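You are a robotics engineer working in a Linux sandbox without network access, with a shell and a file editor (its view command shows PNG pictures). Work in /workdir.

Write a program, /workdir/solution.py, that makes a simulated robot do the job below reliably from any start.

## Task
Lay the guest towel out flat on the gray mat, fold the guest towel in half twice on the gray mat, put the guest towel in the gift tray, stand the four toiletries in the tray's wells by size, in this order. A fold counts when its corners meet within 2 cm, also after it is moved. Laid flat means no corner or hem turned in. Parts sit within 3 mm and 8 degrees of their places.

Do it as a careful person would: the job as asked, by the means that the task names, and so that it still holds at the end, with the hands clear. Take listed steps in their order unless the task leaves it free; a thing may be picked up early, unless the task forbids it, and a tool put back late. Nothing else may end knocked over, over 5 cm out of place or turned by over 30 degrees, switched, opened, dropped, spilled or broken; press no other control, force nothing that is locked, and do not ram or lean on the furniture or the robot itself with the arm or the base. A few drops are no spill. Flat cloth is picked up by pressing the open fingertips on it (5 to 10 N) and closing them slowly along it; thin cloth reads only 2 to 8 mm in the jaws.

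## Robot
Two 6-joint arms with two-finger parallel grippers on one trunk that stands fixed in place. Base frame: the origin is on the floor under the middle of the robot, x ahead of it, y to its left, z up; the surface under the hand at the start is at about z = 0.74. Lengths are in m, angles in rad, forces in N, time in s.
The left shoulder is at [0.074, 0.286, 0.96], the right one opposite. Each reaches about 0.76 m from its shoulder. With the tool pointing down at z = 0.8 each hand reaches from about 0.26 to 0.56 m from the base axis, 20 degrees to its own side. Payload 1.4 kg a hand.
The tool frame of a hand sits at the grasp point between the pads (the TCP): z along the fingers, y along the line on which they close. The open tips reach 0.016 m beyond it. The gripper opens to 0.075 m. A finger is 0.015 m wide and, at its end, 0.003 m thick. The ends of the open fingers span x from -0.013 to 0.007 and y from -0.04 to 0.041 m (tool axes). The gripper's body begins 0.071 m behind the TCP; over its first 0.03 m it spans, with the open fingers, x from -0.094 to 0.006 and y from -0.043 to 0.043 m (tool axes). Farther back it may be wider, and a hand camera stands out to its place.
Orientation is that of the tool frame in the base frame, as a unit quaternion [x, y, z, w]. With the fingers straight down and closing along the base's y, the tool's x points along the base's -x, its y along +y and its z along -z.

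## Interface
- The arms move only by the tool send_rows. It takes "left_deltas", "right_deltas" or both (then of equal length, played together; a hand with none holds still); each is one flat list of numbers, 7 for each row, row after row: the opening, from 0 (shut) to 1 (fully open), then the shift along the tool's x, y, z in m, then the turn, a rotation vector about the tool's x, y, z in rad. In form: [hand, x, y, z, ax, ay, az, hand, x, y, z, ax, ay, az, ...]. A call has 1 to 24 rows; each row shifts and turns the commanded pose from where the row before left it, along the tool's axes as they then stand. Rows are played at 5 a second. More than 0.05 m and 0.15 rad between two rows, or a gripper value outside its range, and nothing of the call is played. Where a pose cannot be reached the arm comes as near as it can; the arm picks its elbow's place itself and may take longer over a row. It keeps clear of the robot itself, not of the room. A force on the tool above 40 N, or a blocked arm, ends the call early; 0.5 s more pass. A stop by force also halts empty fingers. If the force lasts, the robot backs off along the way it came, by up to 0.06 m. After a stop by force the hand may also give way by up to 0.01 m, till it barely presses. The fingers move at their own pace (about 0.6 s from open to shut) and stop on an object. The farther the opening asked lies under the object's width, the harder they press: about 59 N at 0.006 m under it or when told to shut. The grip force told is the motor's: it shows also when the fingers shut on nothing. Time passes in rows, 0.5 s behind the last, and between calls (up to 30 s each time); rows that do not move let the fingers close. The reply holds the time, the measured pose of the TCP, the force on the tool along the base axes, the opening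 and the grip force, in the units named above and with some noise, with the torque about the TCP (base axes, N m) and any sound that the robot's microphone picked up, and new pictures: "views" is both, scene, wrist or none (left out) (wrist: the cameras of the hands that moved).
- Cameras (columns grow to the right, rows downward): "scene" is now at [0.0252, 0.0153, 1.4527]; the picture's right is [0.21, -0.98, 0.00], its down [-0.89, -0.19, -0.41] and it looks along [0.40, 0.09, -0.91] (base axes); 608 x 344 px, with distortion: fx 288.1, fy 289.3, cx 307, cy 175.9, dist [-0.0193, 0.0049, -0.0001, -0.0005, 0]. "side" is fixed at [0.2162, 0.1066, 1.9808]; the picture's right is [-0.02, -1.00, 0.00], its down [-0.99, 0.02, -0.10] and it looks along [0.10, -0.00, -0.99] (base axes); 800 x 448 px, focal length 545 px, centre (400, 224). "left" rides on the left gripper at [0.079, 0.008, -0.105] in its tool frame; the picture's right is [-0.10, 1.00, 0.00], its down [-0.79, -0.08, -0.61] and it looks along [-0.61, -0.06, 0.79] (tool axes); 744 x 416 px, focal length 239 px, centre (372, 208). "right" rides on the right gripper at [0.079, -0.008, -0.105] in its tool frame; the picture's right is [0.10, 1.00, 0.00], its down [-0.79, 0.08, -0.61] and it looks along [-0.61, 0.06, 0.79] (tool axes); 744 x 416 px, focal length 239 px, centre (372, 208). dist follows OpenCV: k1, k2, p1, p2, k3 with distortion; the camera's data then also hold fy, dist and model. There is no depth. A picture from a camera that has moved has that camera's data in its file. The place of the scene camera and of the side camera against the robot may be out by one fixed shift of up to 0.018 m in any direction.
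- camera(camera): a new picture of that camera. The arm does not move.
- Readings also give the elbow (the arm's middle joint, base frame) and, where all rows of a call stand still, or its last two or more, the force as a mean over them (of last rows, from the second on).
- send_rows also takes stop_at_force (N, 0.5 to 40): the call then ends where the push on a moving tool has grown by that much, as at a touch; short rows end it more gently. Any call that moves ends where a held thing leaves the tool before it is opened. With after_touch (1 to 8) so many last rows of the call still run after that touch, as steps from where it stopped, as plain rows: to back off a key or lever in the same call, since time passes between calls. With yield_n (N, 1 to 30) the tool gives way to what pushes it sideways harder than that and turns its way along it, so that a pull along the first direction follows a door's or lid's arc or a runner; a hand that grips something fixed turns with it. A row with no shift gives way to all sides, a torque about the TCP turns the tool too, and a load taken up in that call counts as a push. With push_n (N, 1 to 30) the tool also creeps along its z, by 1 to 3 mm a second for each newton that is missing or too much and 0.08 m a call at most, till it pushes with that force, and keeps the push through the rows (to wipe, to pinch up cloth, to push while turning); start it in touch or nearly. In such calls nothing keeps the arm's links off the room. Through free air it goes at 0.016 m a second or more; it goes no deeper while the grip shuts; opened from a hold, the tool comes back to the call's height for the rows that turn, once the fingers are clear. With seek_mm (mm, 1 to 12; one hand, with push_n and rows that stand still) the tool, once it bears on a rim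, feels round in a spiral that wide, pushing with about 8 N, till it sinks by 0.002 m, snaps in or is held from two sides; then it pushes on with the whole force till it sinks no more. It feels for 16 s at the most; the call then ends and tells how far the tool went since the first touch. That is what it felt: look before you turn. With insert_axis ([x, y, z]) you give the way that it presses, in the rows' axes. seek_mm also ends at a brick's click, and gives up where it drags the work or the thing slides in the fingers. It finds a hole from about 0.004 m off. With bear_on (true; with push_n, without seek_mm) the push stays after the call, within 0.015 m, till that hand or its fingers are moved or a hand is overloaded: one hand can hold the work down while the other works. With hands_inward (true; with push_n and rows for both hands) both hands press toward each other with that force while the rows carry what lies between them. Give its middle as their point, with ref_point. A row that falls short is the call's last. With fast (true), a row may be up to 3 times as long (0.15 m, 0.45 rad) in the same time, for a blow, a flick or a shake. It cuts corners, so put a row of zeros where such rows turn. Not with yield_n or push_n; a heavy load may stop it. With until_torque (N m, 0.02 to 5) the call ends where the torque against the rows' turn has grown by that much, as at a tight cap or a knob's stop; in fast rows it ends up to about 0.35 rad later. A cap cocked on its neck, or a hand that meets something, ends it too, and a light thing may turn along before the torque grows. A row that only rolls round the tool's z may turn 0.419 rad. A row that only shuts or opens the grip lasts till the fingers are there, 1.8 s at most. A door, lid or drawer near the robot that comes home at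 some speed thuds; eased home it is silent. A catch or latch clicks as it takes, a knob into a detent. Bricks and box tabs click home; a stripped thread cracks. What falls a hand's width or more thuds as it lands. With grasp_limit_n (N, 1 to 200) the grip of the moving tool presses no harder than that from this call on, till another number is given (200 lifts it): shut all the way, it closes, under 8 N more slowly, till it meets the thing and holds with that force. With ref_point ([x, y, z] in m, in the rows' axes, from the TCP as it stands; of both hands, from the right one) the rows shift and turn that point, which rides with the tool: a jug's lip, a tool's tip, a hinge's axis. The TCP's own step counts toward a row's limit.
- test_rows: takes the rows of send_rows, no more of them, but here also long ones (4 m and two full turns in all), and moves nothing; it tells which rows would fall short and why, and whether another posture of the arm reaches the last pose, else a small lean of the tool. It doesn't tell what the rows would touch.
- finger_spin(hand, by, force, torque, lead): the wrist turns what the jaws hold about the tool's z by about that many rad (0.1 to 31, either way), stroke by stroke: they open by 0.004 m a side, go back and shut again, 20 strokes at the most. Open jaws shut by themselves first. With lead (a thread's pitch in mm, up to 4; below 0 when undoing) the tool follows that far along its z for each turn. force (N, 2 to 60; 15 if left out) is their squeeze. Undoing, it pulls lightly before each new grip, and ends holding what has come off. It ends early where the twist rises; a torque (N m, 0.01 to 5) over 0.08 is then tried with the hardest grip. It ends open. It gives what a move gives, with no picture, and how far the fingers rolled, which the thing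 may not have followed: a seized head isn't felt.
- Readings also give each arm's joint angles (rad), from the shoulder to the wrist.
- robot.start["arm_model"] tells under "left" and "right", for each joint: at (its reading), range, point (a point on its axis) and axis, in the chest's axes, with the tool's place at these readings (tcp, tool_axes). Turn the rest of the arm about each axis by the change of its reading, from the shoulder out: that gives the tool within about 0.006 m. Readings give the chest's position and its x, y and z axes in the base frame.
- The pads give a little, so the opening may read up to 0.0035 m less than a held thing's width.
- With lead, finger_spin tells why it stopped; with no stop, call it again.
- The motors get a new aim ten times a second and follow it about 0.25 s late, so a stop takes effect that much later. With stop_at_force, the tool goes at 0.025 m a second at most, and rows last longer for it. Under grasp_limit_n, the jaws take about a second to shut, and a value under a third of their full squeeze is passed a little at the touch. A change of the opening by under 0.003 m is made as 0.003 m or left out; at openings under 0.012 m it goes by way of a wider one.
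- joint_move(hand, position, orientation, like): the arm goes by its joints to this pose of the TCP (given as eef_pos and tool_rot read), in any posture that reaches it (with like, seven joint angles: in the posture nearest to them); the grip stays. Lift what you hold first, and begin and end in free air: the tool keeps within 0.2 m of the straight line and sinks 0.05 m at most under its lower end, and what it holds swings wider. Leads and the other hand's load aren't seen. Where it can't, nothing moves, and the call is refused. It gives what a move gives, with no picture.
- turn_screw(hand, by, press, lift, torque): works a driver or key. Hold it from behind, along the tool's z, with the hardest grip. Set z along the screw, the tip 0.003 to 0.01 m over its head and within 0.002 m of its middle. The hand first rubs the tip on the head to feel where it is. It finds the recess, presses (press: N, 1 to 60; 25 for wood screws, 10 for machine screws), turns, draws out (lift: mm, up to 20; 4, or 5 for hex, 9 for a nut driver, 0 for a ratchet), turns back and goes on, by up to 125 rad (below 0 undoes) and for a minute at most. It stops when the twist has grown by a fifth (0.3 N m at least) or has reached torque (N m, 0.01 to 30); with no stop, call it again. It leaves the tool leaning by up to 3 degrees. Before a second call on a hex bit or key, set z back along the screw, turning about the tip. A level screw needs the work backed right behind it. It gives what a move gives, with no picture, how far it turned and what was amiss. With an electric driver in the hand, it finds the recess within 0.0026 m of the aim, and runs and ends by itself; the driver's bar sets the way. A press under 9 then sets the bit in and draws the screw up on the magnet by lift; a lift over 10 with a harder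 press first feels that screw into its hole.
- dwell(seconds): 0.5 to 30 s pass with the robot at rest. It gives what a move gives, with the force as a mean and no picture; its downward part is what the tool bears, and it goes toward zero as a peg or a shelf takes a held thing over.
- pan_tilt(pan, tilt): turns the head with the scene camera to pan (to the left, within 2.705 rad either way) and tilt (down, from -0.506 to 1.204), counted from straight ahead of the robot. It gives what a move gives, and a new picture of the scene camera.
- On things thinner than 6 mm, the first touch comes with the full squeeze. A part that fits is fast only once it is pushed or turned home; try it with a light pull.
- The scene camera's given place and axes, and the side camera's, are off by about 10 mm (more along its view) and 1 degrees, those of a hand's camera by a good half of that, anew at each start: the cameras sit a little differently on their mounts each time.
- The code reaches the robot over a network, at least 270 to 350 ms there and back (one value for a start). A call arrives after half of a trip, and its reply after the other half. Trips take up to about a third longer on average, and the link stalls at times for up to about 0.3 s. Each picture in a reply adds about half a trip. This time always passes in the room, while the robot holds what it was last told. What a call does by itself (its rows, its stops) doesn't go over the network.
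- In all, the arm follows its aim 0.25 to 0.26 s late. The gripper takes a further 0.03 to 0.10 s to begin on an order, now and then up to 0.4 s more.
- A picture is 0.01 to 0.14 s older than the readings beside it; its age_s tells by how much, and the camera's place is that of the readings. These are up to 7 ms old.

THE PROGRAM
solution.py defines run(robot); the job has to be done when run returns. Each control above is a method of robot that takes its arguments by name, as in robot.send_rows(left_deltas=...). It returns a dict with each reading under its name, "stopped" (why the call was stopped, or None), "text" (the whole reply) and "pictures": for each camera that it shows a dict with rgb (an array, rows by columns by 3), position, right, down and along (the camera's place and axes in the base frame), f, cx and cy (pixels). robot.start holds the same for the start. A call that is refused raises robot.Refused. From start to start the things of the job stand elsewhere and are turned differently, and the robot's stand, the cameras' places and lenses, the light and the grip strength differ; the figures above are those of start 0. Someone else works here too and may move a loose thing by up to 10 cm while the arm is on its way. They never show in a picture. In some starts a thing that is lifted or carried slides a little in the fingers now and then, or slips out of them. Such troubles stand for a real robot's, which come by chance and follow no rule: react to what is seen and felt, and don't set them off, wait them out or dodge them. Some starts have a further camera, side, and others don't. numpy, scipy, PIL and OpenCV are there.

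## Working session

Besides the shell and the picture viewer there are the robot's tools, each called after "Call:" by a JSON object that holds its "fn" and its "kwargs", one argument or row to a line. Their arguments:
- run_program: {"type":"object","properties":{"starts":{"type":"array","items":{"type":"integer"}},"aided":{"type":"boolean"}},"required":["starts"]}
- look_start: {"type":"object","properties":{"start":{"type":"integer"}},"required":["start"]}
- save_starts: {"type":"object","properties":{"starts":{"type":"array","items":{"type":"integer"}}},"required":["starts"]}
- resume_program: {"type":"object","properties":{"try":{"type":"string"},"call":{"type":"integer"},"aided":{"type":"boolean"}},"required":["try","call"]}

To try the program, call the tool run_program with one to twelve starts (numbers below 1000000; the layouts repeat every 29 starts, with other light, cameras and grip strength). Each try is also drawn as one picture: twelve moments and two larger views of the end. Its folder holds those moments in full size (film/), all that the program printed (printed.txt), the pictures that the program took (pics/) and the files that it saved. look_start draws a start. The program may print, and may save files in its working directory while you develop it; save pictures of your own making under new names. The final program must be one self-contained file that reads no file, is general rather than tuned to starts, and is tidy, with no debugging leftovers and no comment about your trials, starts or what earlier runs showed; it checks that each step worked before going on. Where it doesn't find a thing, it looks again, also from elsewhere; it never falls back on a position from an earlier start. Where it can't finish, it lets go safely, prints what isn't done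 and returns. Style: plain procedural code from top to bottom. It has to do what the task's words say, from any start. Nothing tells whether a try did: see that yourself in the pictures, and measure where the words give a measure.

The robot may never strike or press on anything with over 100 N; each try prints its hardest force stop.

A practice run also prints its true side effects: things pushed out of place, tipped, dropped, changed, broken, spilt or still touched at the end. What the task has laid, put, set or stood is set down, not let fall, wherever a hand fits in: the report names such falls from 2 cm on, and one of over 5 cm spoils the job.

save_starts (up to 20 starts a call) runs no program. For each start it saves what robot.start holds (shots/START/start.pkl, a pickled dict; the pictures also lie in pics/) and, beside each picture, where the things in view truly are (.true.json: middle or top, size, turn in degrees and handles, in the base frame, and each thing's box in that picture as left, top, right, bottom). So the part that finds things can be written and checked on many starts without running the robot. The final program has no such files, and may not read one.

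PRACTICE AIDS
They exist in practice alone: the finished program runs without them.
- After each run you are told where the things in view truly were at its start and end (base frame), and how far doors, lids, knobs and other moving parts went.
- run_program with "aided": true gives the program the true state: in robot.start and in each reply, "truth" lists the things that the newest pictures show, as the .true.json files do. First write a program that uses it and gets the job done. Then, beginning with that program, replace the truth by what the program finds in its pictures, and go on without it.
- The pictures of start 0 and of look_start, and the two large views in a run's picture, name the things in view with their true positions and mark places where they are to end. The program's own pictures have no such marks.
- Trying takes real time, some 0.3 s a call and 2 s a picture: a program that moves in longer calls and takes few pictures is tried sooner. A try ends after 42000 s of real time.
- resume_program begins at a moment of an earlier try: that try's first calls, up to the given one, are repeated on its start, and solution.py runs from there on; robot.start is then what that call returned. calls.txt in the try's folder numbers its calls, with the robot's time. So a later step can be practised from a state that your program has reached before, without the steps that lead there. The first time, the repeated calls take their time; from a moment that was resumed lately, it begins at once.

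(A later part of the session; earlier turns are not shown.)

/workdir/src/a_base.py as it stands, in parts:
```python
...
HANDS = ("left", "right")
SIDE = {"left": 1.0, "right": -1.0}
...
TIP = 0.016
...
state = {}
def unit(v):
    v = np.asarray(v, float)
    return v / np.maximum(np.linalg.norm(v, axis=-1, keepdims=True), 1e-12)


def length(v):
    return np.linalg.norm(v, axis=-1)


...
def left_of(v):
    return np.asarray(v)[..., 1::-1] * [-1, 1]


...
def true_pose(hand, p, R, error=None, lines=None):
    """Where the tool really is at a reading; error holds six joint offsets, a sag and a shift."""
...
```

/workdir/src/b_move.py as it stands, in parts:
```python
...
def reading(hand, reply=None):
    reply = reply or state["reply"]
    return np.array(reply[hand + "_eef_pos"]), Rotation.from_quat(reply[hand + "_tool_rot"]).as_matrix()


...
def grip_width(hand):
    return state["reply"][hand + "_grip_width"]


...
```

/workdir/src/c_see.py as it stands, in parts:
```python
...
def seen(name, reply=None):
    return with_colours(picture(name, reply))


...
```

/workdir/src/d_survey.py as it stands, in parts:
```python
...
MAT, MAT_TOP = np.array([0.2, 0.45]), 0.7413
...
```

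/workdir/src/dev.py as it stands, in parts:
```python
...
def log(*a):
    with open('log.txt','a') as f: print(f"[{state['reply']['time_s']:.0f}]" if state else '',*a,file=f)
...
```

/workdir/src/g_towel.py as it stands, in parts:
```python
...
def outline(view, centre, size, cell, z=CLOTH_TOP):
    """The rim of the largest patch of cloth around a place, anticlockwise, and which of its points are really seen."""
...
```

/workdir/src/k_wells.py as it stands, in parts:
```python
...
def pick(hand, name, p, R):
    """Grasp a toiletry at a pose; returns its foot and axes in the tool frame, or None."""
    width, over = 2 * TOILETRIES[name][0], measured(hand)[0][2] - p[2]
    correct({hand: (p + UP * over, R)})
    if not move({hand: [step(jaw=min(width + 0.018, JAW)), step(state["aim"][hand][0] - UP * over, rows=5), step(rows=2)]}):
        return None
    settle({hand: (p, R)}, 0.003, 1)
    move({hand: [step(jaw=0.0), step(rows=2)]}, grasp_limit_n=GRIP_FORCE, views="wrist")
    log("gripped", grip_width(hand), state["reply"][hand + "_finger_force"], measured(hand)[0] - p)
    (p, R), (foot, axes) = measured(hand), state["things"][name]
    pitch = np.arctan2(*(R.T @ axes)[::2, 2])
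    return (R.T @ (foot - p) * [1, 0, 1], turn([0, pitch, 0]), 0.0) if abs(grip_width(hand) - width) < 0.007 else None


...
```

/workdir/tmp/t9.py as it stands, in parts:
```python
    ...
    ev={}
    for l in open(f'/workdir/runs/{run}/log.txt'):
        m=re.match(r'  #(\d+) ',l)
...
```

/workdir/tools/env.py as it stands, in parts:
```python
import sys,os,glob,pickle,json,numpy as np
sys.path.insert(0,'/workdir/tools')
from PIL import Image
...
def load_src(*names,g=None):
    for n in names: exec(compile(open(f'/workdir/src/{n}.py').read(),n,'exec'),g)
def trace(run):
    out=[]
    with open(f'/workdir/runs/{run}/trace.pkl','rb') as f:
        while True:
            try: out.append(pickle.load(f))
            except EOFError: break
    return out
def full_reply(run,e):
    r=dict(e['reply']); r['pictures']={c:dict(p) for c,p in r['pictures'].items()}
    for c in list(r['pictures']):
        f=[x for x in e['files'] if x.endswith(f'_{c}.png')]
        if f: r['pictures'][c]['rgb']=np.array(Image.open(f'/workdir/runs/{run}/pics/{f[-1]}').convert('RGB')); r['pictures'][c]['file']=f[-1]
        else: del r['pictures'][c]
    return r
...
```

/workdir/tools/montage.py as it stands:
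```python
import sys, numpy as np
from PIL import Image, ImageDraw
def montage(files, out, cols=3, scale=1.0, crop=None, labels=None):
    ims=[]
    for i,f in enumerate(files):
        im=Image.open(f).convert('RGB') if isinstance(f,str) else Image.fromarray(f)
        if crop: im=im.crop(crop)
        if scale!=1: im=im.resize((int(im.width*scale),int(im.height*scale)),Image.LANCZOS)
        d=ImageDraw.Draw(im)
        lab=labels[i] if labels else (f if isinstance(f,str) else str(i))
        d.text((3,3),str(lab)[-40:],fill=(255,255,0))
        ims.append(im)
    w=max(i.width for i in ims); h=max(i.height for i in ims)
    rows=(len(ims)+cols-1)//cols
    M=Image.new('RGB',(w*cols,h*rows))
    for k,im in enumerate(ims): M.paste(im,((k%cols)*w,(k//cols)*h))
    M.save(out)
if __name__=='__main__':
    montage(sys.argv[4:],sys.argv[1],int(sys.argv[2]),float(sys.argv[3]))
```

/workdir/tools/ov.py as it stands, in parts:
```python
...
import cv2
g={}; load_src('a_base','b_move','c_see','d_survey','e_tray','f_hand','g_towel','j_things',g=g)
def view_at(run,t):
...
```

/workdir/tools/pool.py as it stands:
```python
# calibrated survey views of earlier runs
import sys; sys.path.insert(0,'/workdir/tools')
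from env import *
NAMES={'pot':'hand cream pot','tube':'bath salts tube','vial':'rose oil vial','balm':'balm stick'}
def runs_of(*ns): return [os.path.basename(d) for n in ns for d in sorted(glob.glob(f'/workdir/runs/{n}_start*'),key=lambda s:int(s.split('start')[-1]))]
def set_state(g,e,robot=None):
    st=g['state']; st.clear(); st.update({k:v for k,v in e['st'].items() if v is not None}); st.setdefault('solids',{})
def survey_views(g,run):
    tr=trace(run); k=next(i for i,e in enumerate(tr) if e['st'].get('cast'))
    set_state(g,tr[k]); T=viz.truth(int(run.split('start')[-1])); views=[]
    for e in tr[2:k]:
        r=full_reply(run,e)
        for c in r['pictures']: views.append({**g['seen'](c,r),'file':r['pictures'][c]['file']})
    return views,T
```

View /workdir/tmp/m.png

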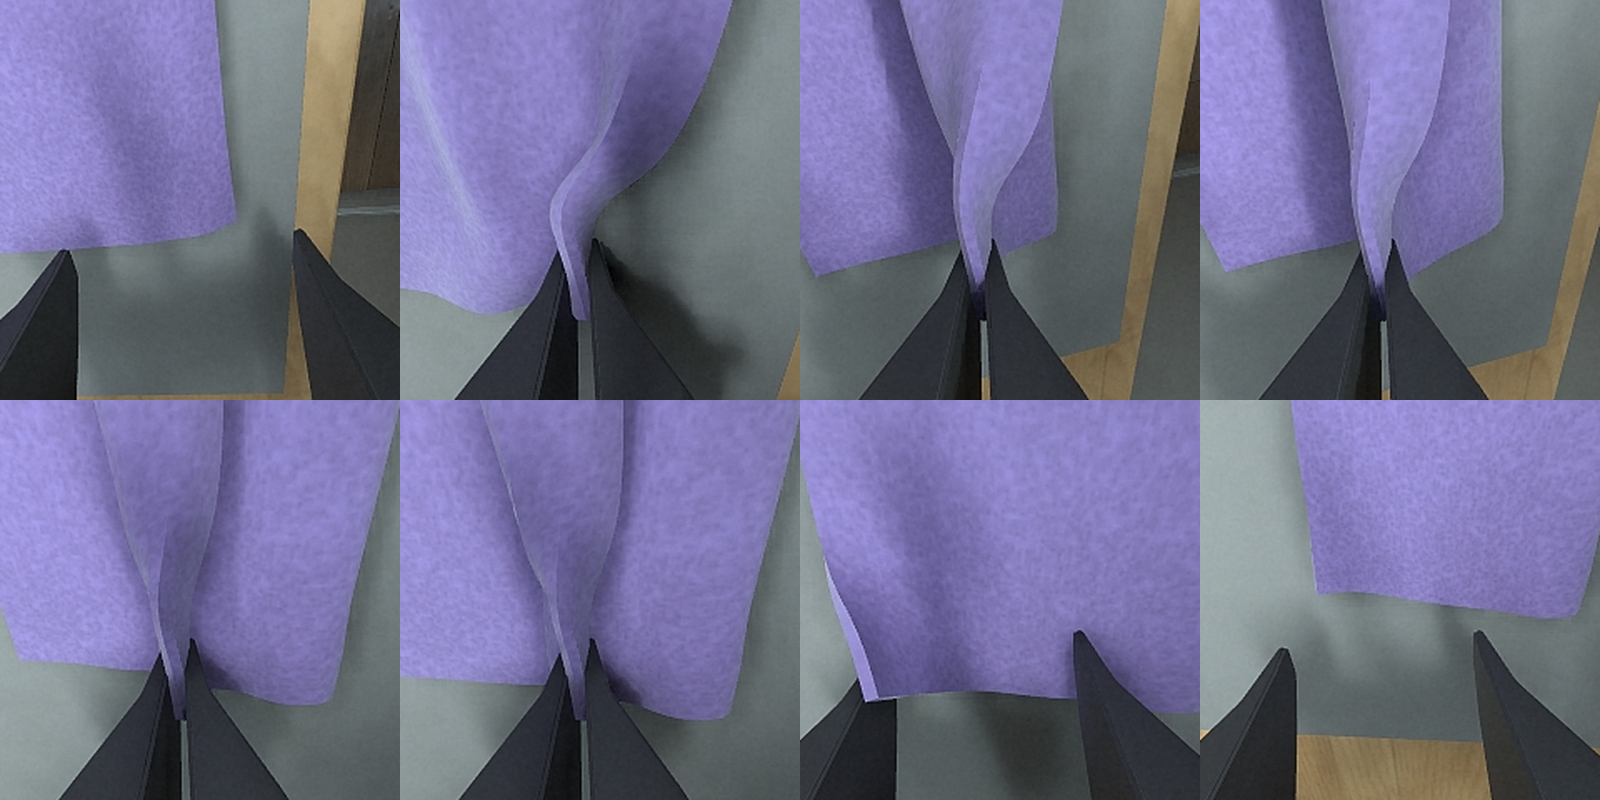

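```bash
cd /workdir; cat tools/env.py; cat > tools/injaw.py <<'EOF'
# where the true corners sit relative to the fingertips (tool axes, cm) at tagged moments
import sys,re,glob,os,numpy as np
sys.path.insert(0,'/workdir/tools')
from env import *
for run in sorted(sum([glob.glob(f'/workdir/runs/{r}_start*') for r in sys.argv[2:]],[]),key=lambda s:(s[:18],int(s.split('start')[-1]))):
    tr=trace(os.path.basename(run)); n=0; out=[]; last=-9
    for l in open(run+'/log.txt'):
        if l.startswith('  #'): n=int(l.split()[0][1:])
        m=re.match(r'\[(\d+)\] (\w+) TOWEL (\[\[.*\]\]) open',l)
        if m and m.group(2)==sys.argv[1] and n>last+1:
            last=n; c=np.array(eval(m.group(3))); e=tr[n]; state['error']=e['st']['error']
            for h in HANDS:
                w=e['reply'][h+'_grip_width']
                if w>0.03: continue
                p,R=true_pose(h,*reading(h,e['reply'])); d=(c-p-R[:,2]*TIP)@R*100; k=np.argsort(length(d))[:2 if sys.argv[1] in('arc','hover2') else 1]
                out.append('%s w%.1f g%2.0f '%(h[0],w*1000,e['reply'][h+'_finger_force'])+''.join('(x%+.1f y%+.1f up%+.1f)'%(q[0],q[1],-q[2]) for q in d[k]))
    if out: print(os.path.basename(run).replace('start','').ljust(8),' | '.join(out))
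EOF
python3 tools/injaw.py hover 018 019; python3 tools/injaw.py arc 018 019; python3 tools/injaw.py hung1 019 | cut -c1-200
```

```text
import sys,os,glob,pickle,json,numpy as np
sys.path.insert(0,'/workdir/tools')
from PIL import Image
from montage import montage
import viz
def load_src(*names,g=None):
    for n in names: exec(compile(open(f'/workdir/src/{n}.py').read(),n,'exec'),g)
def trace(run):
    out=[]
    with open(f'/workdir/runs/{run}/trace.pkl','rb') as f:
        while True:
            try: out.append(pickle.load(f))
            except EOFError: break
    return out
def full_reply(run,e):
    r=dict(e['reply']); r['pictures']={c:dict(p) for c,p in r['pictures'].items()}
    for c in list(r['pictures']):
        f=[x for x in e['files'] if x.endswith(f'_{c}.png')]
        if f: r['pictures'][c]['rgb']=np.array(Image.open(f'/workdir/runs/{run}/pics/{f[-1]}').convert('RGB')); r['pictures'][c]['file']=f[-1]
        else: del r['pictures'][c]
    return r
def things(reply):
    t=reply.get('truth') or []
    return {th['name']+('_top' if 'top' in th else ''):th for th in (t if isinstance(t,list) else t['things'])}
np.set_printoptions(precision=4,suppress=True,linewidth=200)
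def draw_edges(g,view,rows,window=3,im=None):
    import cv2
    im=view['rgb'].copy() if im is None else im
    px,n,off,w,inv=g['find_edges'](view,rows,window)
    for p,o,ww,i in zip(px,off,w,inv):
        if i>0: cv2.circle(im,tuple(p.round().astype(int)),1,(0,255,0) if ww>0.3 and abs(o)<1.5 else (255,255,0) if ww>0.3 else (255,0,0),-1)
    return imTraceback (most recent call last):
  File "/workdir/tools/injaw.py", line 11, in <module>
    last=n; c=np.array(eval(m.group(3))); e=tr[n]; state['error']=e['st']['error']
                                                   ^^^^^
NameError: name 'state' is not defined
Traceback (most recent call last):
  File "/workdir/tools/injaw.py", line 11, in <module>
    last=n; c=np.array(eval(m.group(3))); e=tr[n]; state['error']=e['st']['error']
                                                   ^^^^^
NameError: name 'state' is not defined
Traceback (most recent call last):
  File "/workdir/tools/injaw.py", line 11, in <module>
    last=n; c=np.array(eval(m.group(3))); e=tr[n]; state['error']=e['st']['error']
                                                   ^^^^^
NameError: name 'state' is not defined
```

```bash
cd /workdir; sed -i "s/^from env import \*/from env import *\nload_src('a_base','b_move',g=globals())/" tools/injaw.py; python3 tools/injaw.py hover 018 019; echo; python3 tools/injaw.py arc 018 019; echo; python3 tools/injaw.py hung1 019 | cut -c1-200
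```

```text
018_22   l w4.9 g 6 (x-1.8 y-0.8 up+0.1) | r w4.6 g 6 (x+1.7 y-0.5 up+1.4)
018_71   l w3.6 g51 (x-1.6 y-0.6 up+0.2) | r w2.8 g50 (x+1.1 y-0.4 up+1.6)
018_121  l w4.7 g10 (x-0.9 y+0.1 up-0.1) | r w3.8 g 7 (x+1.7 y+0.1 up+0.6)
018_173  l w4.1 g10 (x-1.6 y-0.3 up+1.3) | r w2.6 g56 (x+0.8 y-0.4 up+1.3)
018_176  l w5.0 g 8 (x-1.0 y-0.4 up-0.1) | r w4.5 g19 (x+1.4 y-0.2 up+0.7)
018_294  l w4.8 g 5 (x-0.7 y-0.6 up+0.1) | r w2.6 g51 (x+2.2 y-0.5 up+0.8)
018_339  l w4.3 g 8 (x-1.0 y-0.5 up-0.3) | r w5.0 g10 (x+1.4 y-0.2 up+1.3)
019_86   l w3.6 g56 (x-2.5 y-0.3 up+1.7) | r w3.6 g56 (x-2.3 y-0.8 up+2.9)
019_111  l w6.1 g17 (x-1.1 y-0.1 up-0.2) | r w5.8 g 8 (x+1.2 y-0.2 up+1.4)
019_118  l w4.8 g11 (x-0.6 y+0.0 up+0.3) | r w2.6 g55 (x+1.1 y-0.3 up+2.4)
019_149  l w7.7 g15 (x-0.9 y+0.2 up-0.1) | r w3.8 g51 (x+0.8 y-0.2 up+0.1)
019_191  l w6.6 g13 (x-1.7 y-0.3 up+0.2) | r w7.0 g 7 (x+1.9 y-0.2 up+1.6)
019_209  l w5.6 g27 (x-1.5 y+0.0 up+0.1) | r w6.2 g27 (x+1.5 y-0.1 up+0.3)
019_275  l w4.0 g55 (x-1.0 y+0.1 up-0.1) | r w4.0 g56 (x+1.5 y-0.2 up+1.4)
019_309  l w6.8 g 9 (x-0.9 y-0.4 up+0.2) | r w4.2 g53 (x+1.3 y-0.2 up+2.7)
019_341  l w3.9 g50 (x-1.6 y-0.7 up+1.2) | r w7.4 g21 (x+1.1 y-0.5 up+0.2)
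019_369  l w4.0 g56 (x-1.0 y-0.0 up-0.2) | r w4.8 g56 (x+0.9 y-0.1 up+1.9)

018_22   l w4.9 g31 (x-1.2 y+0.0 up+0.4)(x-3.3 y+0.1 up+1.9)
018_71   l w7.2 g 8 (x-4.0 y-1.5 up+1.5)(x-5.9 y-0.2 up+2.2)
018_173  l w6.7 g44 (x-2.4 y-2.2 up-1.7)(x-6.4 y-1.1 up+0.9)
018_176  l w6.0 g41 (x-0.6 y-0.1 up-0.2)(x-3.6 y+0.0 up+2.7)
018_339  l w5.8 g40 (x-2.8 y-1.4 up-0.9)(x-5.6 y+0.2 up+2.4)
019_111  l w6.6 g48 (x-2.7 y-1.8 up-1.5)(x-4.4 y-1.0 up+0.6)
019_191  l w6.6 g34 (x-2.6 y+0.1 up-0.1)(x-5.4 y+0.2 up+2.6)
019_275  l w7.6 g50 (x-3.7 y-0.5 up+1.2)(x-4.1 y-1.5 up+0.1)
019_369  l w7.8 g54 (x+1.7 y+0.3 up+3.6)(x-3.8 y-1.6 up+0.3)

019_41   l w2.9 g58 (x+2.1 y-0.5 up-0.2) | r w4.1 g58 (x+1.9 y+0.4 up+1.8) | l w5.2 g10 (x-1.4 y+0.7 up+0.2) | r w2.3 g58 (x+3.0 y+2.4 up+2.1)
019_86   l w2.7 g56 (x-2.4 y+0.1 up+0.8) | r w3.2 g56 (x+1.5 y+2.0 up+3.4)
019_111  l w4.3 g 9 (x-2.3 y+0.1 up+0.5) | r w4.3 g16 (x+2.1 y+1.0 up+4.1) | l w2.5 g59 (x-2.1 y+0.2 up+0.8) | r w4.5 g12 (x+1.8 y+2.7 up+3.0)
019_118  l w5.1 g10 (x-2.2 y+0.5 up-0.1) | r w3.8 g 6 (x+2.2 y+0.4 up+1.6) | l w5.1 g11 (x-1.9 y+0.5 up-0.2) | r w4.2 g 6 (x+4.1 y-1.3 up+1.8)
019_149  l w5.0 g 5 (x-1.8 y+0.5 up+0.2) | r w2.9 g51 (x+2.1 y+0.7 up+2.2) | l w3.0 g51 (x-2.0 y+0.6 up-0.0) | r w2.6 g51 (x+3.1 y+1.2 up+1.6)
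019_191  l w2.0 g56 (x-3.1 y-0.9 up-0.7) | r w3.9 g 6 (x+3.4 y+1.3 up+2.0)
019_209  l w5.3 g 8 (x-2.0 y+0.4 up+0.1) | r w3.8 g10 (x+1.9 y+0.3 up+2.2) | l w3.8 g52 (x-1.8 y+0.3 up+0.0) | r w4.4 g52 (x+2.9 y+3.5 up+1.1)
019_241  l w5.1 g12 (x-1.9 y+0.3 up+0.8) | r w2.3 g54 (x+1.8 y+0.5 up+0.1) | l w5.3 g 9 (x-2.1 y+0.2 up+0.2) | r w5.3 g 8 (x+2.3 y+0.5 up+1.5) | l w3.8 g54 (x-1.7 y+0.3 up+0.1) | r w7.3 g32 (x+3.8 y+0
019_275  l w5.0 g 7 (x-2.2 y+0.6 up+0.5) | r w2.9 g56 (x+1.6 y+0.4 up+2.5) | l w4.0 g56 (x-1.6 y+0.8 up+0.3) | r w4.7 g13 (x+4.7 y+1.0 up+2.8)
019_309  l w2.7 g53 (x-2.0 y-0.2 up+0.1) | r w2.7 g53 (x+0.8 y+0.3 up+2.1) | l w2.7 g52 (x-2.0 y-0.2 up-0.4) | r w3.0 g15 (x+0.0 y-2.2 up-1.0)
019_341  l w5.1 g 9 (x-2.2 y-0.4 up+0.2) | r w3.9 g50 (x+1.1 y+0.1 up+0.1) | l w3.9 g50 (x-1.9 y-0.3 up-0.0) | r w4.8 g12 (x+5.2 y+0.0 up-0.4)
019_369  l w4.4 g13 (x-0.9 y+0.3 up-0.8) | r w2.6 g56 (x-0.2 y+0.3 up+1.3) | l w4.0 g56 (x-1.5 y+0.4 up-0.4) | r w4.0 g 6 (x+1.0 y+0.2 up+2.4) | l w2.8 g56 (x-1.1 y+0.3 up+2.1) | r w4.6 g13 (x+1.5 y+0
```

```bash
cd /workdir; cat tools/f2.py | head -5; python3 tools/f2.py 019 | cut -c1-240;  python3 tools/f2.py 018 | cut -c1-240
```

```text
# corners (bottom..top) relative to their mean: (along toward open end, across toward corner side, height) cm
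import sys,re,glob,os,numpy as np,pickle
sys.path.insert(0,'/workdir/tools')
from env import trace,things
for d in sorted(glob.glob(f'/workdir/runs/{sys.argv[1]}_start*'),key=lambda s:int(s.split('start')[-1])):
86 middle 'from2': 0.045 real 2856
22 end 'from2': 0.035 real 1494Traceback (most recent call last):
  File "/workdir/tools/f2.py", line 18, in <module>
    if t in sys.argv[2].split(',') and order is not None:
            ~~~~~~~~^^^
IndexError: list index out of range
Traceback (most recent call last):
  File "/workdir/tools/f2.py", line 18, in <module>
    if t in sys.argv[2].split(',') and order is not None:
            ~~~~~~~~^^^
IndexError: list index out of range
```

```bash
cd /workdir; cat tools/f2.py | tail -16; python3 tools/f2.py 019 lifted2,fold2,lifted4,moved | cut -c1-240;  python3 tools/f2.py 018 fold2,lifted4,moved | cut -c1-240
```

```text
    print(d.split('start')[-1],'middle' if 'lifted2' in L else 'end',re.search(r"'from2': [\d.]+",L).group(0), 'real',re.findall(r'real=(\d+)',L)[-1])
    for l in L.split('\n'):
        if l.startswith('  #'): n=int(l.split()[0][1:])
        if ' into ' in l: how=l.split()[2]
        m=re.match(r'\[(\d+)\] ([\w ]+?) TOWEL (\[\[.*\]\]) open ([\d.]+) top ([\d.]+)',l)
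        if not m: continue
        c=np.array(eval(m.group(3)))*100; t=m.group(2)
        if t=='fold1':
            y=np.argsort(c[:,1]); R=y[:2][np.argsort(c[y[:2],2])]; Lf=y[2:][np.argsort(c[y[2:],2])]
            order=[R[1],R[0],Lf[0],Lf[1]] if 'lifted2' in L else [Lf[0],Lf[1],R[1],R[0]]
        if t in sys.argv[2].split(',') and order is not None:
            a=np.array([0,1.]); b=np.array([1.,0])
            if t=='moved':
                mid=np.array(things(tr[n]['reply'])['guest towel']['centre'][:2])*100; v=c[:,:2].mean(0)-mid; th=np.arctan2(v[1],v[0])+0.6; a=np.array([np.cos(th),np.sin(th)]); b=np.array([a[1],-a[0]])
            r=c[order]-[*c[:,:2].mean(0),74.13]
            print('  ',t[:6],how,' '.join('(%+.1f %+.1f %.1f)'%(q[:2]@a,q[:2]@b,q[2]) for q in r),'top',m.group(5))
86 middle 'from2': 0.045 real 2856
   lifted  (-2.0 -2.3 3.8) (-0.8 +0.3 3.3) (+0.6 +0.3 3.4) (+2.1 +1.6 6.4) top 0.964
   fold2  (-1.1 -1.2 0.2) (+0.6 -0.1 0.2) (+1.2 -0.2 0.7) (-0.7 +1.6 1.3) top 0.779
   lifted crease (-2.5 +0.7 5.1) (-1.1 +0.6 5.5) (+1.9 -2.6 6.1) (+1.5 +1.2 9.4) top 0.998
   moved crease (-1.6 +0.9 0.2) (+0.2 +1.3 0.4) (+1.8 -2.7 1.4) (-0.4 +0.5 1.3) top 0.776
   lifted clamp (-0.3 +0.3 18.8) (+1.2 +0.2 21.0) (-0.1 -1.8 20.1) (-0.9 +1.2 24.0) top 1.001
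   moved clamp (-3.8 +0.8 1.7) (+0.7 +0.6 3.5) (+1.9 -1.9 2.4) (+1.1 +0.5 5.9) top 0.806
111 end 'from2': 0.05 real 2922
   fold2  (-1.6 +1.8 0.2) (-0.1 +0.9 1.0) (+1.9 -0.5 1.0) (-0.3 -2.0 1.7) top 0.776
   lifted nip (-0.7 +1.5 20.1) (+0.2 +1.0 20.1) (+1.5 -0.9 19.9) (-1.2 -1.7 21.4) top 0.979
   moved nip (-1.8 +1.3 1.7) (-0.2 +0.7 1.8) (+1.6 -0.8 1.7) (+0.5 -1.3 4.3) top 0.799
118 middle 'from2': 0.06 real 2939
   lifted  (-4.2 +1.8 6.2) (-1.5 +0.9 4.9) (+2.0 -1.8 2.6) (+3.9 -1.0 4.9) top 0.974
   fold2  (-2.3 +2.0 0.2) (-0.5 +0.6 0.5) (+1.3 -1.6 0.3) (+1.6 -0.9 1.3) top 0.775
   lifted clamp (-0.1 +1.5 20.2) (-0.1 +0.5 21.1) (-0.1 -1.3 22.4) (+0.4 -0.7 23.8) top 1.0
   moved clamp (-1.2 +0.8 1.7) (+2.2 +0.4 3.5) (+2.7 -1.8 3.5) (-3.6 +0.6 4.5) top 0.816
149 middle 'from2': 0.045 real 2713
   lifted  (-4.3 +1.0 5.0) (-0.6 -0.6 2.5) (+1.6 +0.5 2.8) (+3.4 -0.8 5.4) top 0.966
   fold2  (-2.5 +1.8 0.2) (+0.9 -1.1 0.3) (+2.0 -0.3 0.7) (-0.4 -0.3 3.0) top 0.781
   lifted nip (-0.4 +1.4 20.9) (-0.3 -1.0 18.7) (+1.0 -0.1 19.9) (-0.1 -0.2 22.7) top 0.996
   moved nip (+0.0 +1.2 2.1) (-2.5 -0.3 1.7) (+0.5 -0.5 1.7) (+2.0 -0.4 5.2) top 0.809
191 end 'from2': 0.05 real 2849
   fold2  (-0.8 +0.9 0.2) (+0.1 +0.8 0.6) (+0.9 +0.4 1.6) (-0.3 -2.1 3.5) top 0.785
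   lifted crease (-1.4 +0.8 6.5) (-0.8 -0.2 7.3) (+0.7 +0.1 7.3) (+1.5 -0.8 9.7) top 0.997
   moved crease (-0.7 +1.4 0.3) (+0.2 +0.1 0.8) (+1.2 -0.2 1.6) (-0.7 -1.2 2.7) top 0.787
   lifted clamp (+1.6 +0.4 20.3) (+0.4 -0.2 21.1) (-0.4 +0.3 21.8) (-1.4 -0.4 24.1) top 0.985
   moved clamp (-0.5 +0.7 2.8) (+1.2 +0.2 4.3) (+0.9 +0.1 5.3) (-1.5 -1.0 5.7) top 0.805
209 middle 'from2': 0.06 real 2818
   lifted  (-5.2 +0.6 7.5) (+0.4 -0.2 5.3) (+1.5 -0.2 5.2) (+3.4 -0.1 7.0) top 0.982
   fold2  (-4.1 +1.8 0.2) (+0.8 -0.8 0.2) (+1.7 -0.7 0.7) (+1.5 -0.3 1.9) top 0.773
   lifted nip (-2.6 +3.2 18.6) (+0.0 -0.4 18.8) (+1.1 -1.7 20.1) (+1.5 -1.1 22.7) top 0.986
   moved nip (-0.4 -1.0 1.7) (-0.3 +1.0 3.0) (+0.5 +0.2 3.5) (+0.3 -0.2 4.7) top 0.808
275 end 'from2': 0.05 real 3049
   fold2  (-0.1 +1.4 0.3) (+0.3 -0.5 0.9) (+1.0 -0.9 1.4) (-1.2 +0.1 2.3) top 0.783
   lifted nip (-0.5 +1.0 18.2) (+0.2 -0.6 19.4) (+0.6 -0.6 19.9) (-0.4 +0.3 21.8) top 0.99
   moved nip (-1.2 +1.0 0.4) (+0.9 -0.9 0.7) (+1.1 -0.9 1.2) (-0.8 +0.8 1.8) top 0.781
   lifted clamp (+1.7 +0.1 21.3) (-0.4 -0.5 22.1) (-0.4 -0.0 22.6) (-0.8 +0.5 26.8) top 1.009
   moved clamp (-1.6 -1.9 1.7) (+1.0 -0.7 1.7) (+0.9 +0.3 2.0) (-0.2 +2.4 4.5) top 0.796
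309 middle 'from2': 0.06 real 2531
   lifted  (-4.8 +1.6 4.6) (+0.4 -0.5 0.8) (+1.2 -0.0 4.4) (+3.1 -1.0 5.3) top 0.968
   fold2  (-2.2 +2.8 0.2) (+2.4 -1.0 0.2) (-0.2 -0.2 0.8) (+0.1 -1.6 1.8) top 0.781
   lifted crease (-1.8 +3.4 6.3) (+0.4 -1.7 3.4) (+0.3 -0.9 7.1) (+1.2 -0.7 8.6) top 0.994
   moved crease (-2.3 +3.7 0.3) (+3.3 -2.3 0.2) (-0.1 -0.9 1.2) (-1.0 -0.6 2.1) top 0.779
341 middle 'from2': 0.045 real 3060
   lifted  (-3.5 +1.1 5.4) (-0.3 -0.5 3.2) (+0.8 -0.3 3.0) (+3.0 -0.5 4.1) top 0.964
   fold2  (-2.5 +1.9 0.2) (+0.0 -0.7 0.3) (+1.0 -0.7 0.7) (+1.6 -0.6 1.5) top 0.775
   lifted nip (-0.8 +1.9 23.4) (-0.3 -0.5 21.8) (+0.2 -0.8 22.0) (+0.8 -0.8 22.6) top 0.999
   moved nip (-1.0 +2.3 2.6) (-1.0 -0.5 1.7) (+0.4 -1.0 1.7) (+1.5 -0.8 1.7) top 0.797
369 end 'from2': 0.05 real 2748
   fold2  (+1.8 +3.5 0.2) (+1.9 -5.6 2.0) (-0.6 -2.0 1.9) (-3.1 +4.0 1.0) top 0.787
22 end 'from2': 0.035 real 1494
   fold2  (-0.4 +0.2 0.2) (+0.0 +0.7 1.5) (+1.1 -0.2 1.4) (-0.8 -0.7 2.2) top 0.791
   lifted [(np.float64(0.75), (+0.6 +0.0 23.5) (+0.5 +1.0 24.3) (-0.2 -0.4 24.4) (-0.8 -0.7 26.6) top 1.011
   moved [(np.float64(0.75), (-0.3 +1.0 4.5) (-0.2 +1.4 5.4) (+1.4 -1.0 5.8) (-0.9 -1.4 6.1) top 0.809
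71 end 'from2': 0.065 real 1192
   fold2  (-1.2 +0.9 0.2) (-0.8 +0.5 1.3) (+1.5 -0.5 0.7) (+0.6 -1.0 2.4) top 0.777
173 end 'from2': 0.065 real 1471
   fold2  (-1.0 +1.6 0.3) (+0.2 +0.7 0.4) (+1.3 +0.5 0.6) (-0.5 -2.7 4.9) top 0.79
   lifted [(np.float64(0.27), (-1.0 +3.7 10.3) (+1.5 -0.7 23.2) (+0.9 -0.1 24.7) (-1.3 -2.9 26.7) top 1.008
   moved [(np.float64(0.27), (-9.6 +3.9 3.8) (+2.1 -0.3 1.7) (+3.9 -0.4 2.0) (+3.6 -3.3 3.2) top 0.792
176 end 'from2': 0.035 real 1264
   fold2  (-0.8 +0.4 0.2) (-0.5 +1.1 1.1) (+1.0 +0.4 1.2) (+0.2 -1.8 3.5) top 0.778
339 end 'from2': 0.065 real 1490
   fold2  (-0.9 +1.6 0.2) (-0.0 +0.7 1.6) (+1.4 -0.5 1.5) (-0.4 -1.9 2.9) top 0.784
   lifted [(np.float64(0.78), (-0.8 +3.7 11.4) (+0.1 +0.0 22.7) (+0.7 -1.3 25.0) (-0.1 -2.4 24.9) top 0.998
   moved [(np.float64(0.78), (-7.5 +4.1 3.3) (+2.9 -0.7 2.0) (+3.2 -1.7 2.3) (+1.4 -1.7 3.5) top 0.794
```

```bash
cd /workdir; cat tools/ov.py | head -30; cat > tmp/w1.py <<'EOF'
import sys,re
sys.path.insert(0,'/workdir/tools')
from env import *
load_src('a_base','b_move','c_see','d_survey','e_tray','f_hand','g_towel',g=globals())
def span(view,tip,ahead,inner):
    rim,shown=outline(view,tip,0.13,0.0015)
    a,b=((rim[shown]-tip)@np.column_stack([ahead,inner])).T
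    band=(b>0.0)&(b<0.04)
    far,near=a[band&(a>0)],a[band&(a<0)]
    return (np.median(far) if len(far)>3 else np.nan),(np.median(near) if len(near)>3 else np.nan),len(far),len(near)
for run in sorted(glob.glob('/workdir/runs/01[89]_start*')):
    L=open(run+'/log.txt').read()
    if 'fold1' not in L: continue
    run=os.path.basename(run); tr=trace(run); n=0; on=False; marks=[]
    for l in L.split('\n'):
        if l.startswith('  #'): n=int(l.split()[0][1:])
        on|='FLAT' in l
        m=re.match(r'\[(\d+)\] (\w+) TOWEL (\[\[.*\]\]) open',l)
        if m and on:
            marks.append((m.group(2),n,np.array(eval(m.group(3)))))
            if m.group(2)=='fold1': break
    hov=marks[1][2]; low=np.argsort(hov[:,2])[:2]; up=np.argsort(hov[:,2])[2:]; fin=marks[-1][2]
    for k,h in enumerate(('right','left')):
        lo=low[np.argsort(hov[low,1])[k]]; u=up[np.argsort(hov[up,1])[k]]; s=''
        for tag,n,c in marks[:-1]:
            if tag=='opened': n+=1
            e=tr[n]; state.update({a:b for a,b in e['st'].items() if b is not None})
            v=seen(h,full_reply(run,e)); p,R=v['tool']; tip=(p+R[:,2]*TIP)[:2]
            al=unit(c[low[np.argsort(hov[low,1])[1]],:2]-c[low[np.argsort(hov[low,1])[0]],:2]); ahead=-left_of(al)
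            f,nr,a,b=span(v,tip+ahead*(0.01 if tag!='opened' else -0.02),ahead,-SIDE[h]*al); s+=' %s %.1f(%.1f)'%(tag[:4],(f-nr)*100,f*100+1)
        print(run[:3],run[9:].ljust(4),h[0],s,'gap',np.round((fin[u]-fin[lo])*100,1))
EOF
python3 tmp/w1.py
```

```text
# overlay of fitted toiletry outlines: ov.py out cols run:time:name ...   (green/yellow/red = fit; cyan = truth)
import sys; sys.path.insert(0,'/workdir/tools')
from pool import *
import cv2
g={}; load_src('a_base','b_move','c_see','d_survey','e_tray','f_hand','g_towel','j_things',g=g)
def view_at(run,t):
    tr=trace(run); ks=[k for k,e in enumerate(tr[:-1]) if any(f.endswith(('left.png','right.png')) for f in e['files']) and e['reply'].get('time_s')]
    k=min(ks,key=lambda k:abs(tr[k]['reply']['time_s']-t)); set_state(g,tr[k+1]); r=full_reply(run,tr[k])
    hand=[h for h in ('left','right') if h in r['pictures']][0]
    return g['seen'](hand,r),r,tr[k],tr[k+1]
if __name__=='__main__':
    ims=[]
    for a in sys.argv[3:]:
        run,t,name=a.split(':'); view,r,e,nxt=view_at(run,float(t))
        foot,axes=nxt['st']['things'][name]; view['maps']=view['maps']+[0.7*g['own_colour'](view,name)]
        im=draw_edges(g,view,g['thing_edges'](name,foot,axes,view['p']))
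        c=g['project'](view,foot+axes[:,2]*0.03).astype(int); c=np.clip(c,[130,100],[744-130,416-100])
        im=cv2.resize(im[c[1]-100:c[1]+100,c[0]-130:c[0]+130],None,fx=2,fy=2,interpolation=cv2.INTER_CUBIC)
        cv2.putText(im,a[4:],(4,16),0,0.55,(255,255,0),1); ims.append(im)
    cols=int(sys.argv[2]); ims+=[np.zeros_like(ims[0])]*(-len(ims)%cols)
    Image.fromarray(np.vstack([np.hstack(ims[i:i+cols]) for i in range(0,len(ims),cols)])).save(sys.argv[1])
018 121  r  hove 14.1(7.8) hove 13.2(4.5) over 13.8(2.4) pinn 13.5(2.0) open 13.9(4.1) gap [1.  1.2 1. ]
018 121  l  hove 13.0(7.5) hove 13.2(4.4) over 13.2(4.8) pinn 13.1(4.7) open 13.0(6.1) gap [-0.3  0.4  1.4]
018 173  r  hove 13.2(7.3) hove 9.8(4.0) over 11.7(3.2) pinn 12.2(3.1) open 13.8(7.0) gap [3.2 3.2 0.4]
018 173  l  hove 13.1(8.3) hove 14.4(4.9) over 13.6(2.7) pinn 13.6(2.3) open 13.5(3.0) gap [-0.9  1.4  1.1]
018 176  r  hove 13.1(7.4) hove 11.6(4.1) over 12.0(2.5) pinn 11.7(2.2) open 13.9(5.5) gap [2.2 1.2 0.7]
018 176  l  hove 12.9(6.8) hove 13.7(4.4) over 13.0(3.0) pinn 12.8(2.7) open 13.9(4.1) gap [0.4 0.2 1.7]
018 22   r  hove 13.5(7.6) hove 11.6(4.5) over 11.8(2.5) pinn 11.7(2.6) open 13.1(5.0) gap [1.1 1.4 1.5]
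018 22   l  hove 13.1(8.4) hove 13.3(4.5) over 12.9(3.8) pinn 12.8(3.6) open 13.6(5.6) gap [0.6 0.2 1.2]
018 294  r  hove 14.4(8.9) hove 13.0(4.9) over 13.4(4.0) pinn 13.1(3.5) open 13.3(4.5) gap [-1.1  0.4  1.3]
018 294  l  hove 13.3(7.8) hove 13.7(4.7) over 13.3(4.9) pinn 13.2(5.0) open 13.1(6.0) gap [-0.9  0.   1.3]
018 339  r  hove 13.3(8.2) hove 11.4(4.6) over 11.8(2.3) pinn 11.6(2.2) open 13.8(5.8) gap [2.4 1.5 1.2]
018 339  l  hove 13.1(7.5) hove 13.5(4.3) over 13.3(4.2) pinn 13.2(3.8) open 13.2(4.8) gap [-1.3  0.6  1.8]
018 71   r  hove 13.6(8.3) hove 12.6(4.1) over 12.5(2.4) pinn 12.2(2.3) open 13.3(4.8) gap [0.9 1.2 0.7]
018 71   l  hove 12.9(7.3) hove 13.2(4.3) over 12.9(3.6) pinn 12.6(3.2) open 13.0(4.4) gap [-0.5  0.5  1.1]
019 111  r  hove 14.2(8.9) hove 11.6(6.5) over 12.4(4.8) pinn 12.0(4.8) open 13.9(6.8) gap [2.  1.9 1.4]
019 111  l  hove 13.2(8.2) hove 13.4(6.6) over 13.4(5.4) pinn 13.2(5.2) open 13.3(4.8) gap [-0.9  1.5  1. ]
019 118  r  hove 14.5(10.0) hove 13.2(7.0) over 13.0(4.9) pinn 12.8(4.6) open 13.3(4.8) gap [0.3 0.1 0.7]
019 118  l  hove 13.8(8.8) hove 13.5(6.5) over 13.2(4.9) pinn 13.2(4.9) open 13.5(4.3) gap [-0.1 -0.6  1.5]
019 149  r  hove 14.0(10.0) hove 12.9(5.9) over 13.4(5.0) pinn 13.1(4.3) open 13.2(4.4) gap [0.1 0.4 1.7]
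019 149  l  hove 15.3(9.5) hove 13.5(6.3) over 13.2(4.8) pinn 13.2(4.8) open 13.4(4.6) gap [-0.3 -0.5  1.7]
019 191  r  hove 13.6(9.0) hove 11.7(6.7) over 11.5(4.8) pinn 11.3(4.8) open 13.7(7.3) gap [2.6 1.6 0.1]
019 191  l  hove 13.2(9.2) hove 13.4(6.8) over 13.0(5.3) pinn 13.0(5.1) open 13.2(5.0) gap [-0.3  0.8  0.5]
019 209  r  hove 13.3(8.6) hove 12.8(6.8) over 12.0(6.0) pinn 11.7(5.7) open 12.8(4.9) gap [-1.1 -1.2  1.6]
019 209  l  hove 12.9(8.1) hove 13.2(6.6) over 12.7(7.1) pinn 12.5(6.9) open 13.6(7.8) gap [ 0.5 -0.3  1.2]
019 275  r  hove 13.2(8.6) hove 12.2(6.3) over 11.9(5.7) pinn 11.7(5.7) open 12.8(4.8) gap [-0.9 -0.3  1.4]
019 275  l  hove 12.7(7.4) hove 12.9(6.9) over 12.1(6.6) pinn 11.8(6.5) open 12.8(5.8) gap [-2.5  0.5  1.5]
019 309  r  hove 13.3(9.7) hove 12.6(6.2) over 12.8(4.5) pinn 12.6(4.6) open 9.6(4.8) gap [1.  0.4 0.6]
019 309  l  hove 13.7(9.4) hove 13.3(6.5) over 12.8(7.1) pinn 12.6(6.8) open 12.9(6.9) gap [-3.4 -0.1  3.2]
019 341  r  hove 13.8(9.2) hove 12.9(7.1) over 12.4(4.4) pinn 12.3(4.0) open 13.4(4.6) gap [ 0.6 -0.1  2.1]
019 341  l  hove 12.9(7.7) hove 13.1(6.4) over 12.9(7.5) pinn 12.8(7.6) open 13.0(7.7) gap [-0.3 -0.1  1.2]
019 369  r  hove 13.2(7.9) hove 12.1(6.4) over 12.2(4.9) pinn 12.0(4.9) open 12.3(6.2) gap [-6.3  0.6  1.3]
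019 369  l  hove 14.1(9.5) hove 13.7(6.5) over 13.2(7.0) pinn 13.2(7.0) open 12.7(5.7) gap [-8.5  0.8  1.6]
019 86   r  hove 10.0(6.6) hove 13.5(6.6) over 13.0(6.4) pinn nan(5.5) open 8.4(4.9) gap [-1.2 -0.1  1.1]
019 86   l  hove 15.0(9.4) hove 13.5(6.2) over 13.2(6.1) pinn 13.1(5.9) open 13.2(5.5) gap [ 0.  -1.   0.6]
```

```bash
cd /workdir; cat > tmp/w2.py <<'EOF'
import sys,re
sys.path.insert(0,'/workdir/tools')
from env import *
load_src('a_base','b_move','c_see','d_survey','e_tray','f_hand','g_towel',g=globals())
for run in sorted(glob.glob('/workdir/runs/01[89]_start*')):
    L=open(run+'/log.txt').read()
    if 'fold2 TOWEL' not in L or 'lifted2' in L: continue
    run=os.path.basename(run); tr=trace(run); n=0; on=False; marks=[]
    for l in L.split('\n'):
        if l.startswith('  #'): n=int(l.split()[0][1:])
        on|='fold1 TOWEL' in l
        m=re.match(r'\[(\d+)\] (\w+) TOWEL (\[\[.*\]\]) open',l)
        if m and on:
            marks.append((m.group(2),n,np.array(eval(m.group(3)))))
            if m.group(2)=='fold2': break
    c=marks[0][2]; y=np.argsort(c[:,1]); R=y[:2][np.argsort(c[y[:2],2])]; Lf=y[2:][np.argsort(c[y[2:],2])]; order=[Lf[0],Lf[1],R[1],R[0]]
    al=unit(c[Lf,:2].mean(0)-c[R,:2].mean(0)); out=-left_of(al); s=''; F=np.column_stack([al,out]); c0=c[Lf,:2].mean(0)
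    for tag,n,c in marks[1:-1]:
        if tag not in('hover2','over'): continue
        e=tr[n]; state.update({a:b for a,b in e['st'].items() if b is not None})
        v=seen('left',full_reply(run,e)); p,R=v['tool']; tip3=p+R[:,2]*TIP; tip=tip3[:2]
        rim,shown=outline(v,tip,0.2,0.0015); a,b=((rim[shown]-tip)@F).T; w=[]
        for lo,hi in((0.0,0.03),(-0.05,-0.02)):
            band=(b>lo)&(b<hi); w.append((np.median(a[band&(a>0)]),np.median(a[band&(a<0)])))
        s+=' %s h%.1f far%.1f W %.1f/%.1f side %.1f drag %s'%(tag[:4],(tip3[2]-MAT_TOP)*100,w[1][0]*100,(w[0][0]-w[0][1])*100,(w[1][0]-w[1][1])*100,((c[Lf,:2].mean(0)-tip)@out)*100,np.round((c[Lf,:2].mean(0)-c0)@F*100,1))
    f=marks[-1][2][order,:2]
    print(run[:3],run[9:].ljust(4),s,'| 3-2',np.round((f[2]-f[1])@F*100,1),'t-b',np.round((f[3]-f[0])@F*100,1))
EOF
python3 tmp/w2.py 2>&1 | grep -v Warn
```

```text
018 173   hove h4.9 far3.6 W 21.1/21.2 side 5.5 drag [ 0.6 -0.2] over h2.6 far4.2 W 20.7/20.1 side 6.3 drag [2.3 0.2] | 3-2 [ 1.1 -0.1] t-b [ 1.  -4.2]
018 176   hove h5.0 far2.6 W 20.5/20.6 side 3.2 drag [-0.9  0.4] over h2.7 far4.1 W 19.8/20.7 side 3.9 drag [0.1 1.3] | 3-2 [ 1.5 -0.7] t-b [ 1.  -2.2]
018 22    hove h5.5 far3.4 W 20.2/20.0 side 3.5 drag [-0.4  0.3] over h2.8 far3.9 W 20.6/20.4 side 4.1 drag [0.4 0.8] | 3-2 [ 1. -1.] t-b [-0.5 -0.9]
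018 339   hove h4.9 far4.2 W 20.2/19.5 side 6.4 drag [0.  0.3] over h2.7 far4.8 W 20.6/19.8 side 7.5 drag [1.  1.7] | 3-2 [ 1.4 -1.2] t-b [ 0.4 -3.5]
018 71    hove h4.7 far2.3 W 19.6/19.4 side 6.1 drag [-0.3 -0.2] over h2.7 far2.5 W 19.5/19.4 side 7.2 drag [0.8 0.3] | 3-2 [ 2.3 -0.9] t-b [ 1.9 -1.8]
019 111   hove h5.0 far5.8 W 20.9/21.0 side 4.3 drag [ 0.4 -0.1] over h2.7 far6.8 W 20.4/20.2 side 5.3 drag [2.6 0.9] | 3-2 [ 2.1 -1.3] t-b [ 1.5 -3.7]
019 191   hove h5.0 far4.8 W 20.1/19.9 side 5.1 drag [-0.8  0.1] over h2.7 far4.7 W 19.7/19.5 side 5.8 drag [-0.3  0.8] | 3-2 [ 0.8 -0.4] t-b [ 0.4 -3. ]
019 275   hove h5.0 far5.0 W 20.4/20.9 side 2.9 drag [ 0.1 -0.2] over h2.6 far6.1 W 20.3/20.9 side 4.7 drag [1.2 1.3] | 3-2 [ 0.7 -0.4] t-b [-1.1 -1.3]
019 369   hove h4.8 far9.8 W 20.8/23.9 side -0.5 drag [ 1.4 -0.1] over h2.6 far11.6 W 21.3/25.0 side -0.6 drag [ 3.4 -0.8] | 3-2 [-2.5  3.6] t-b [-4.9  0.5]
```

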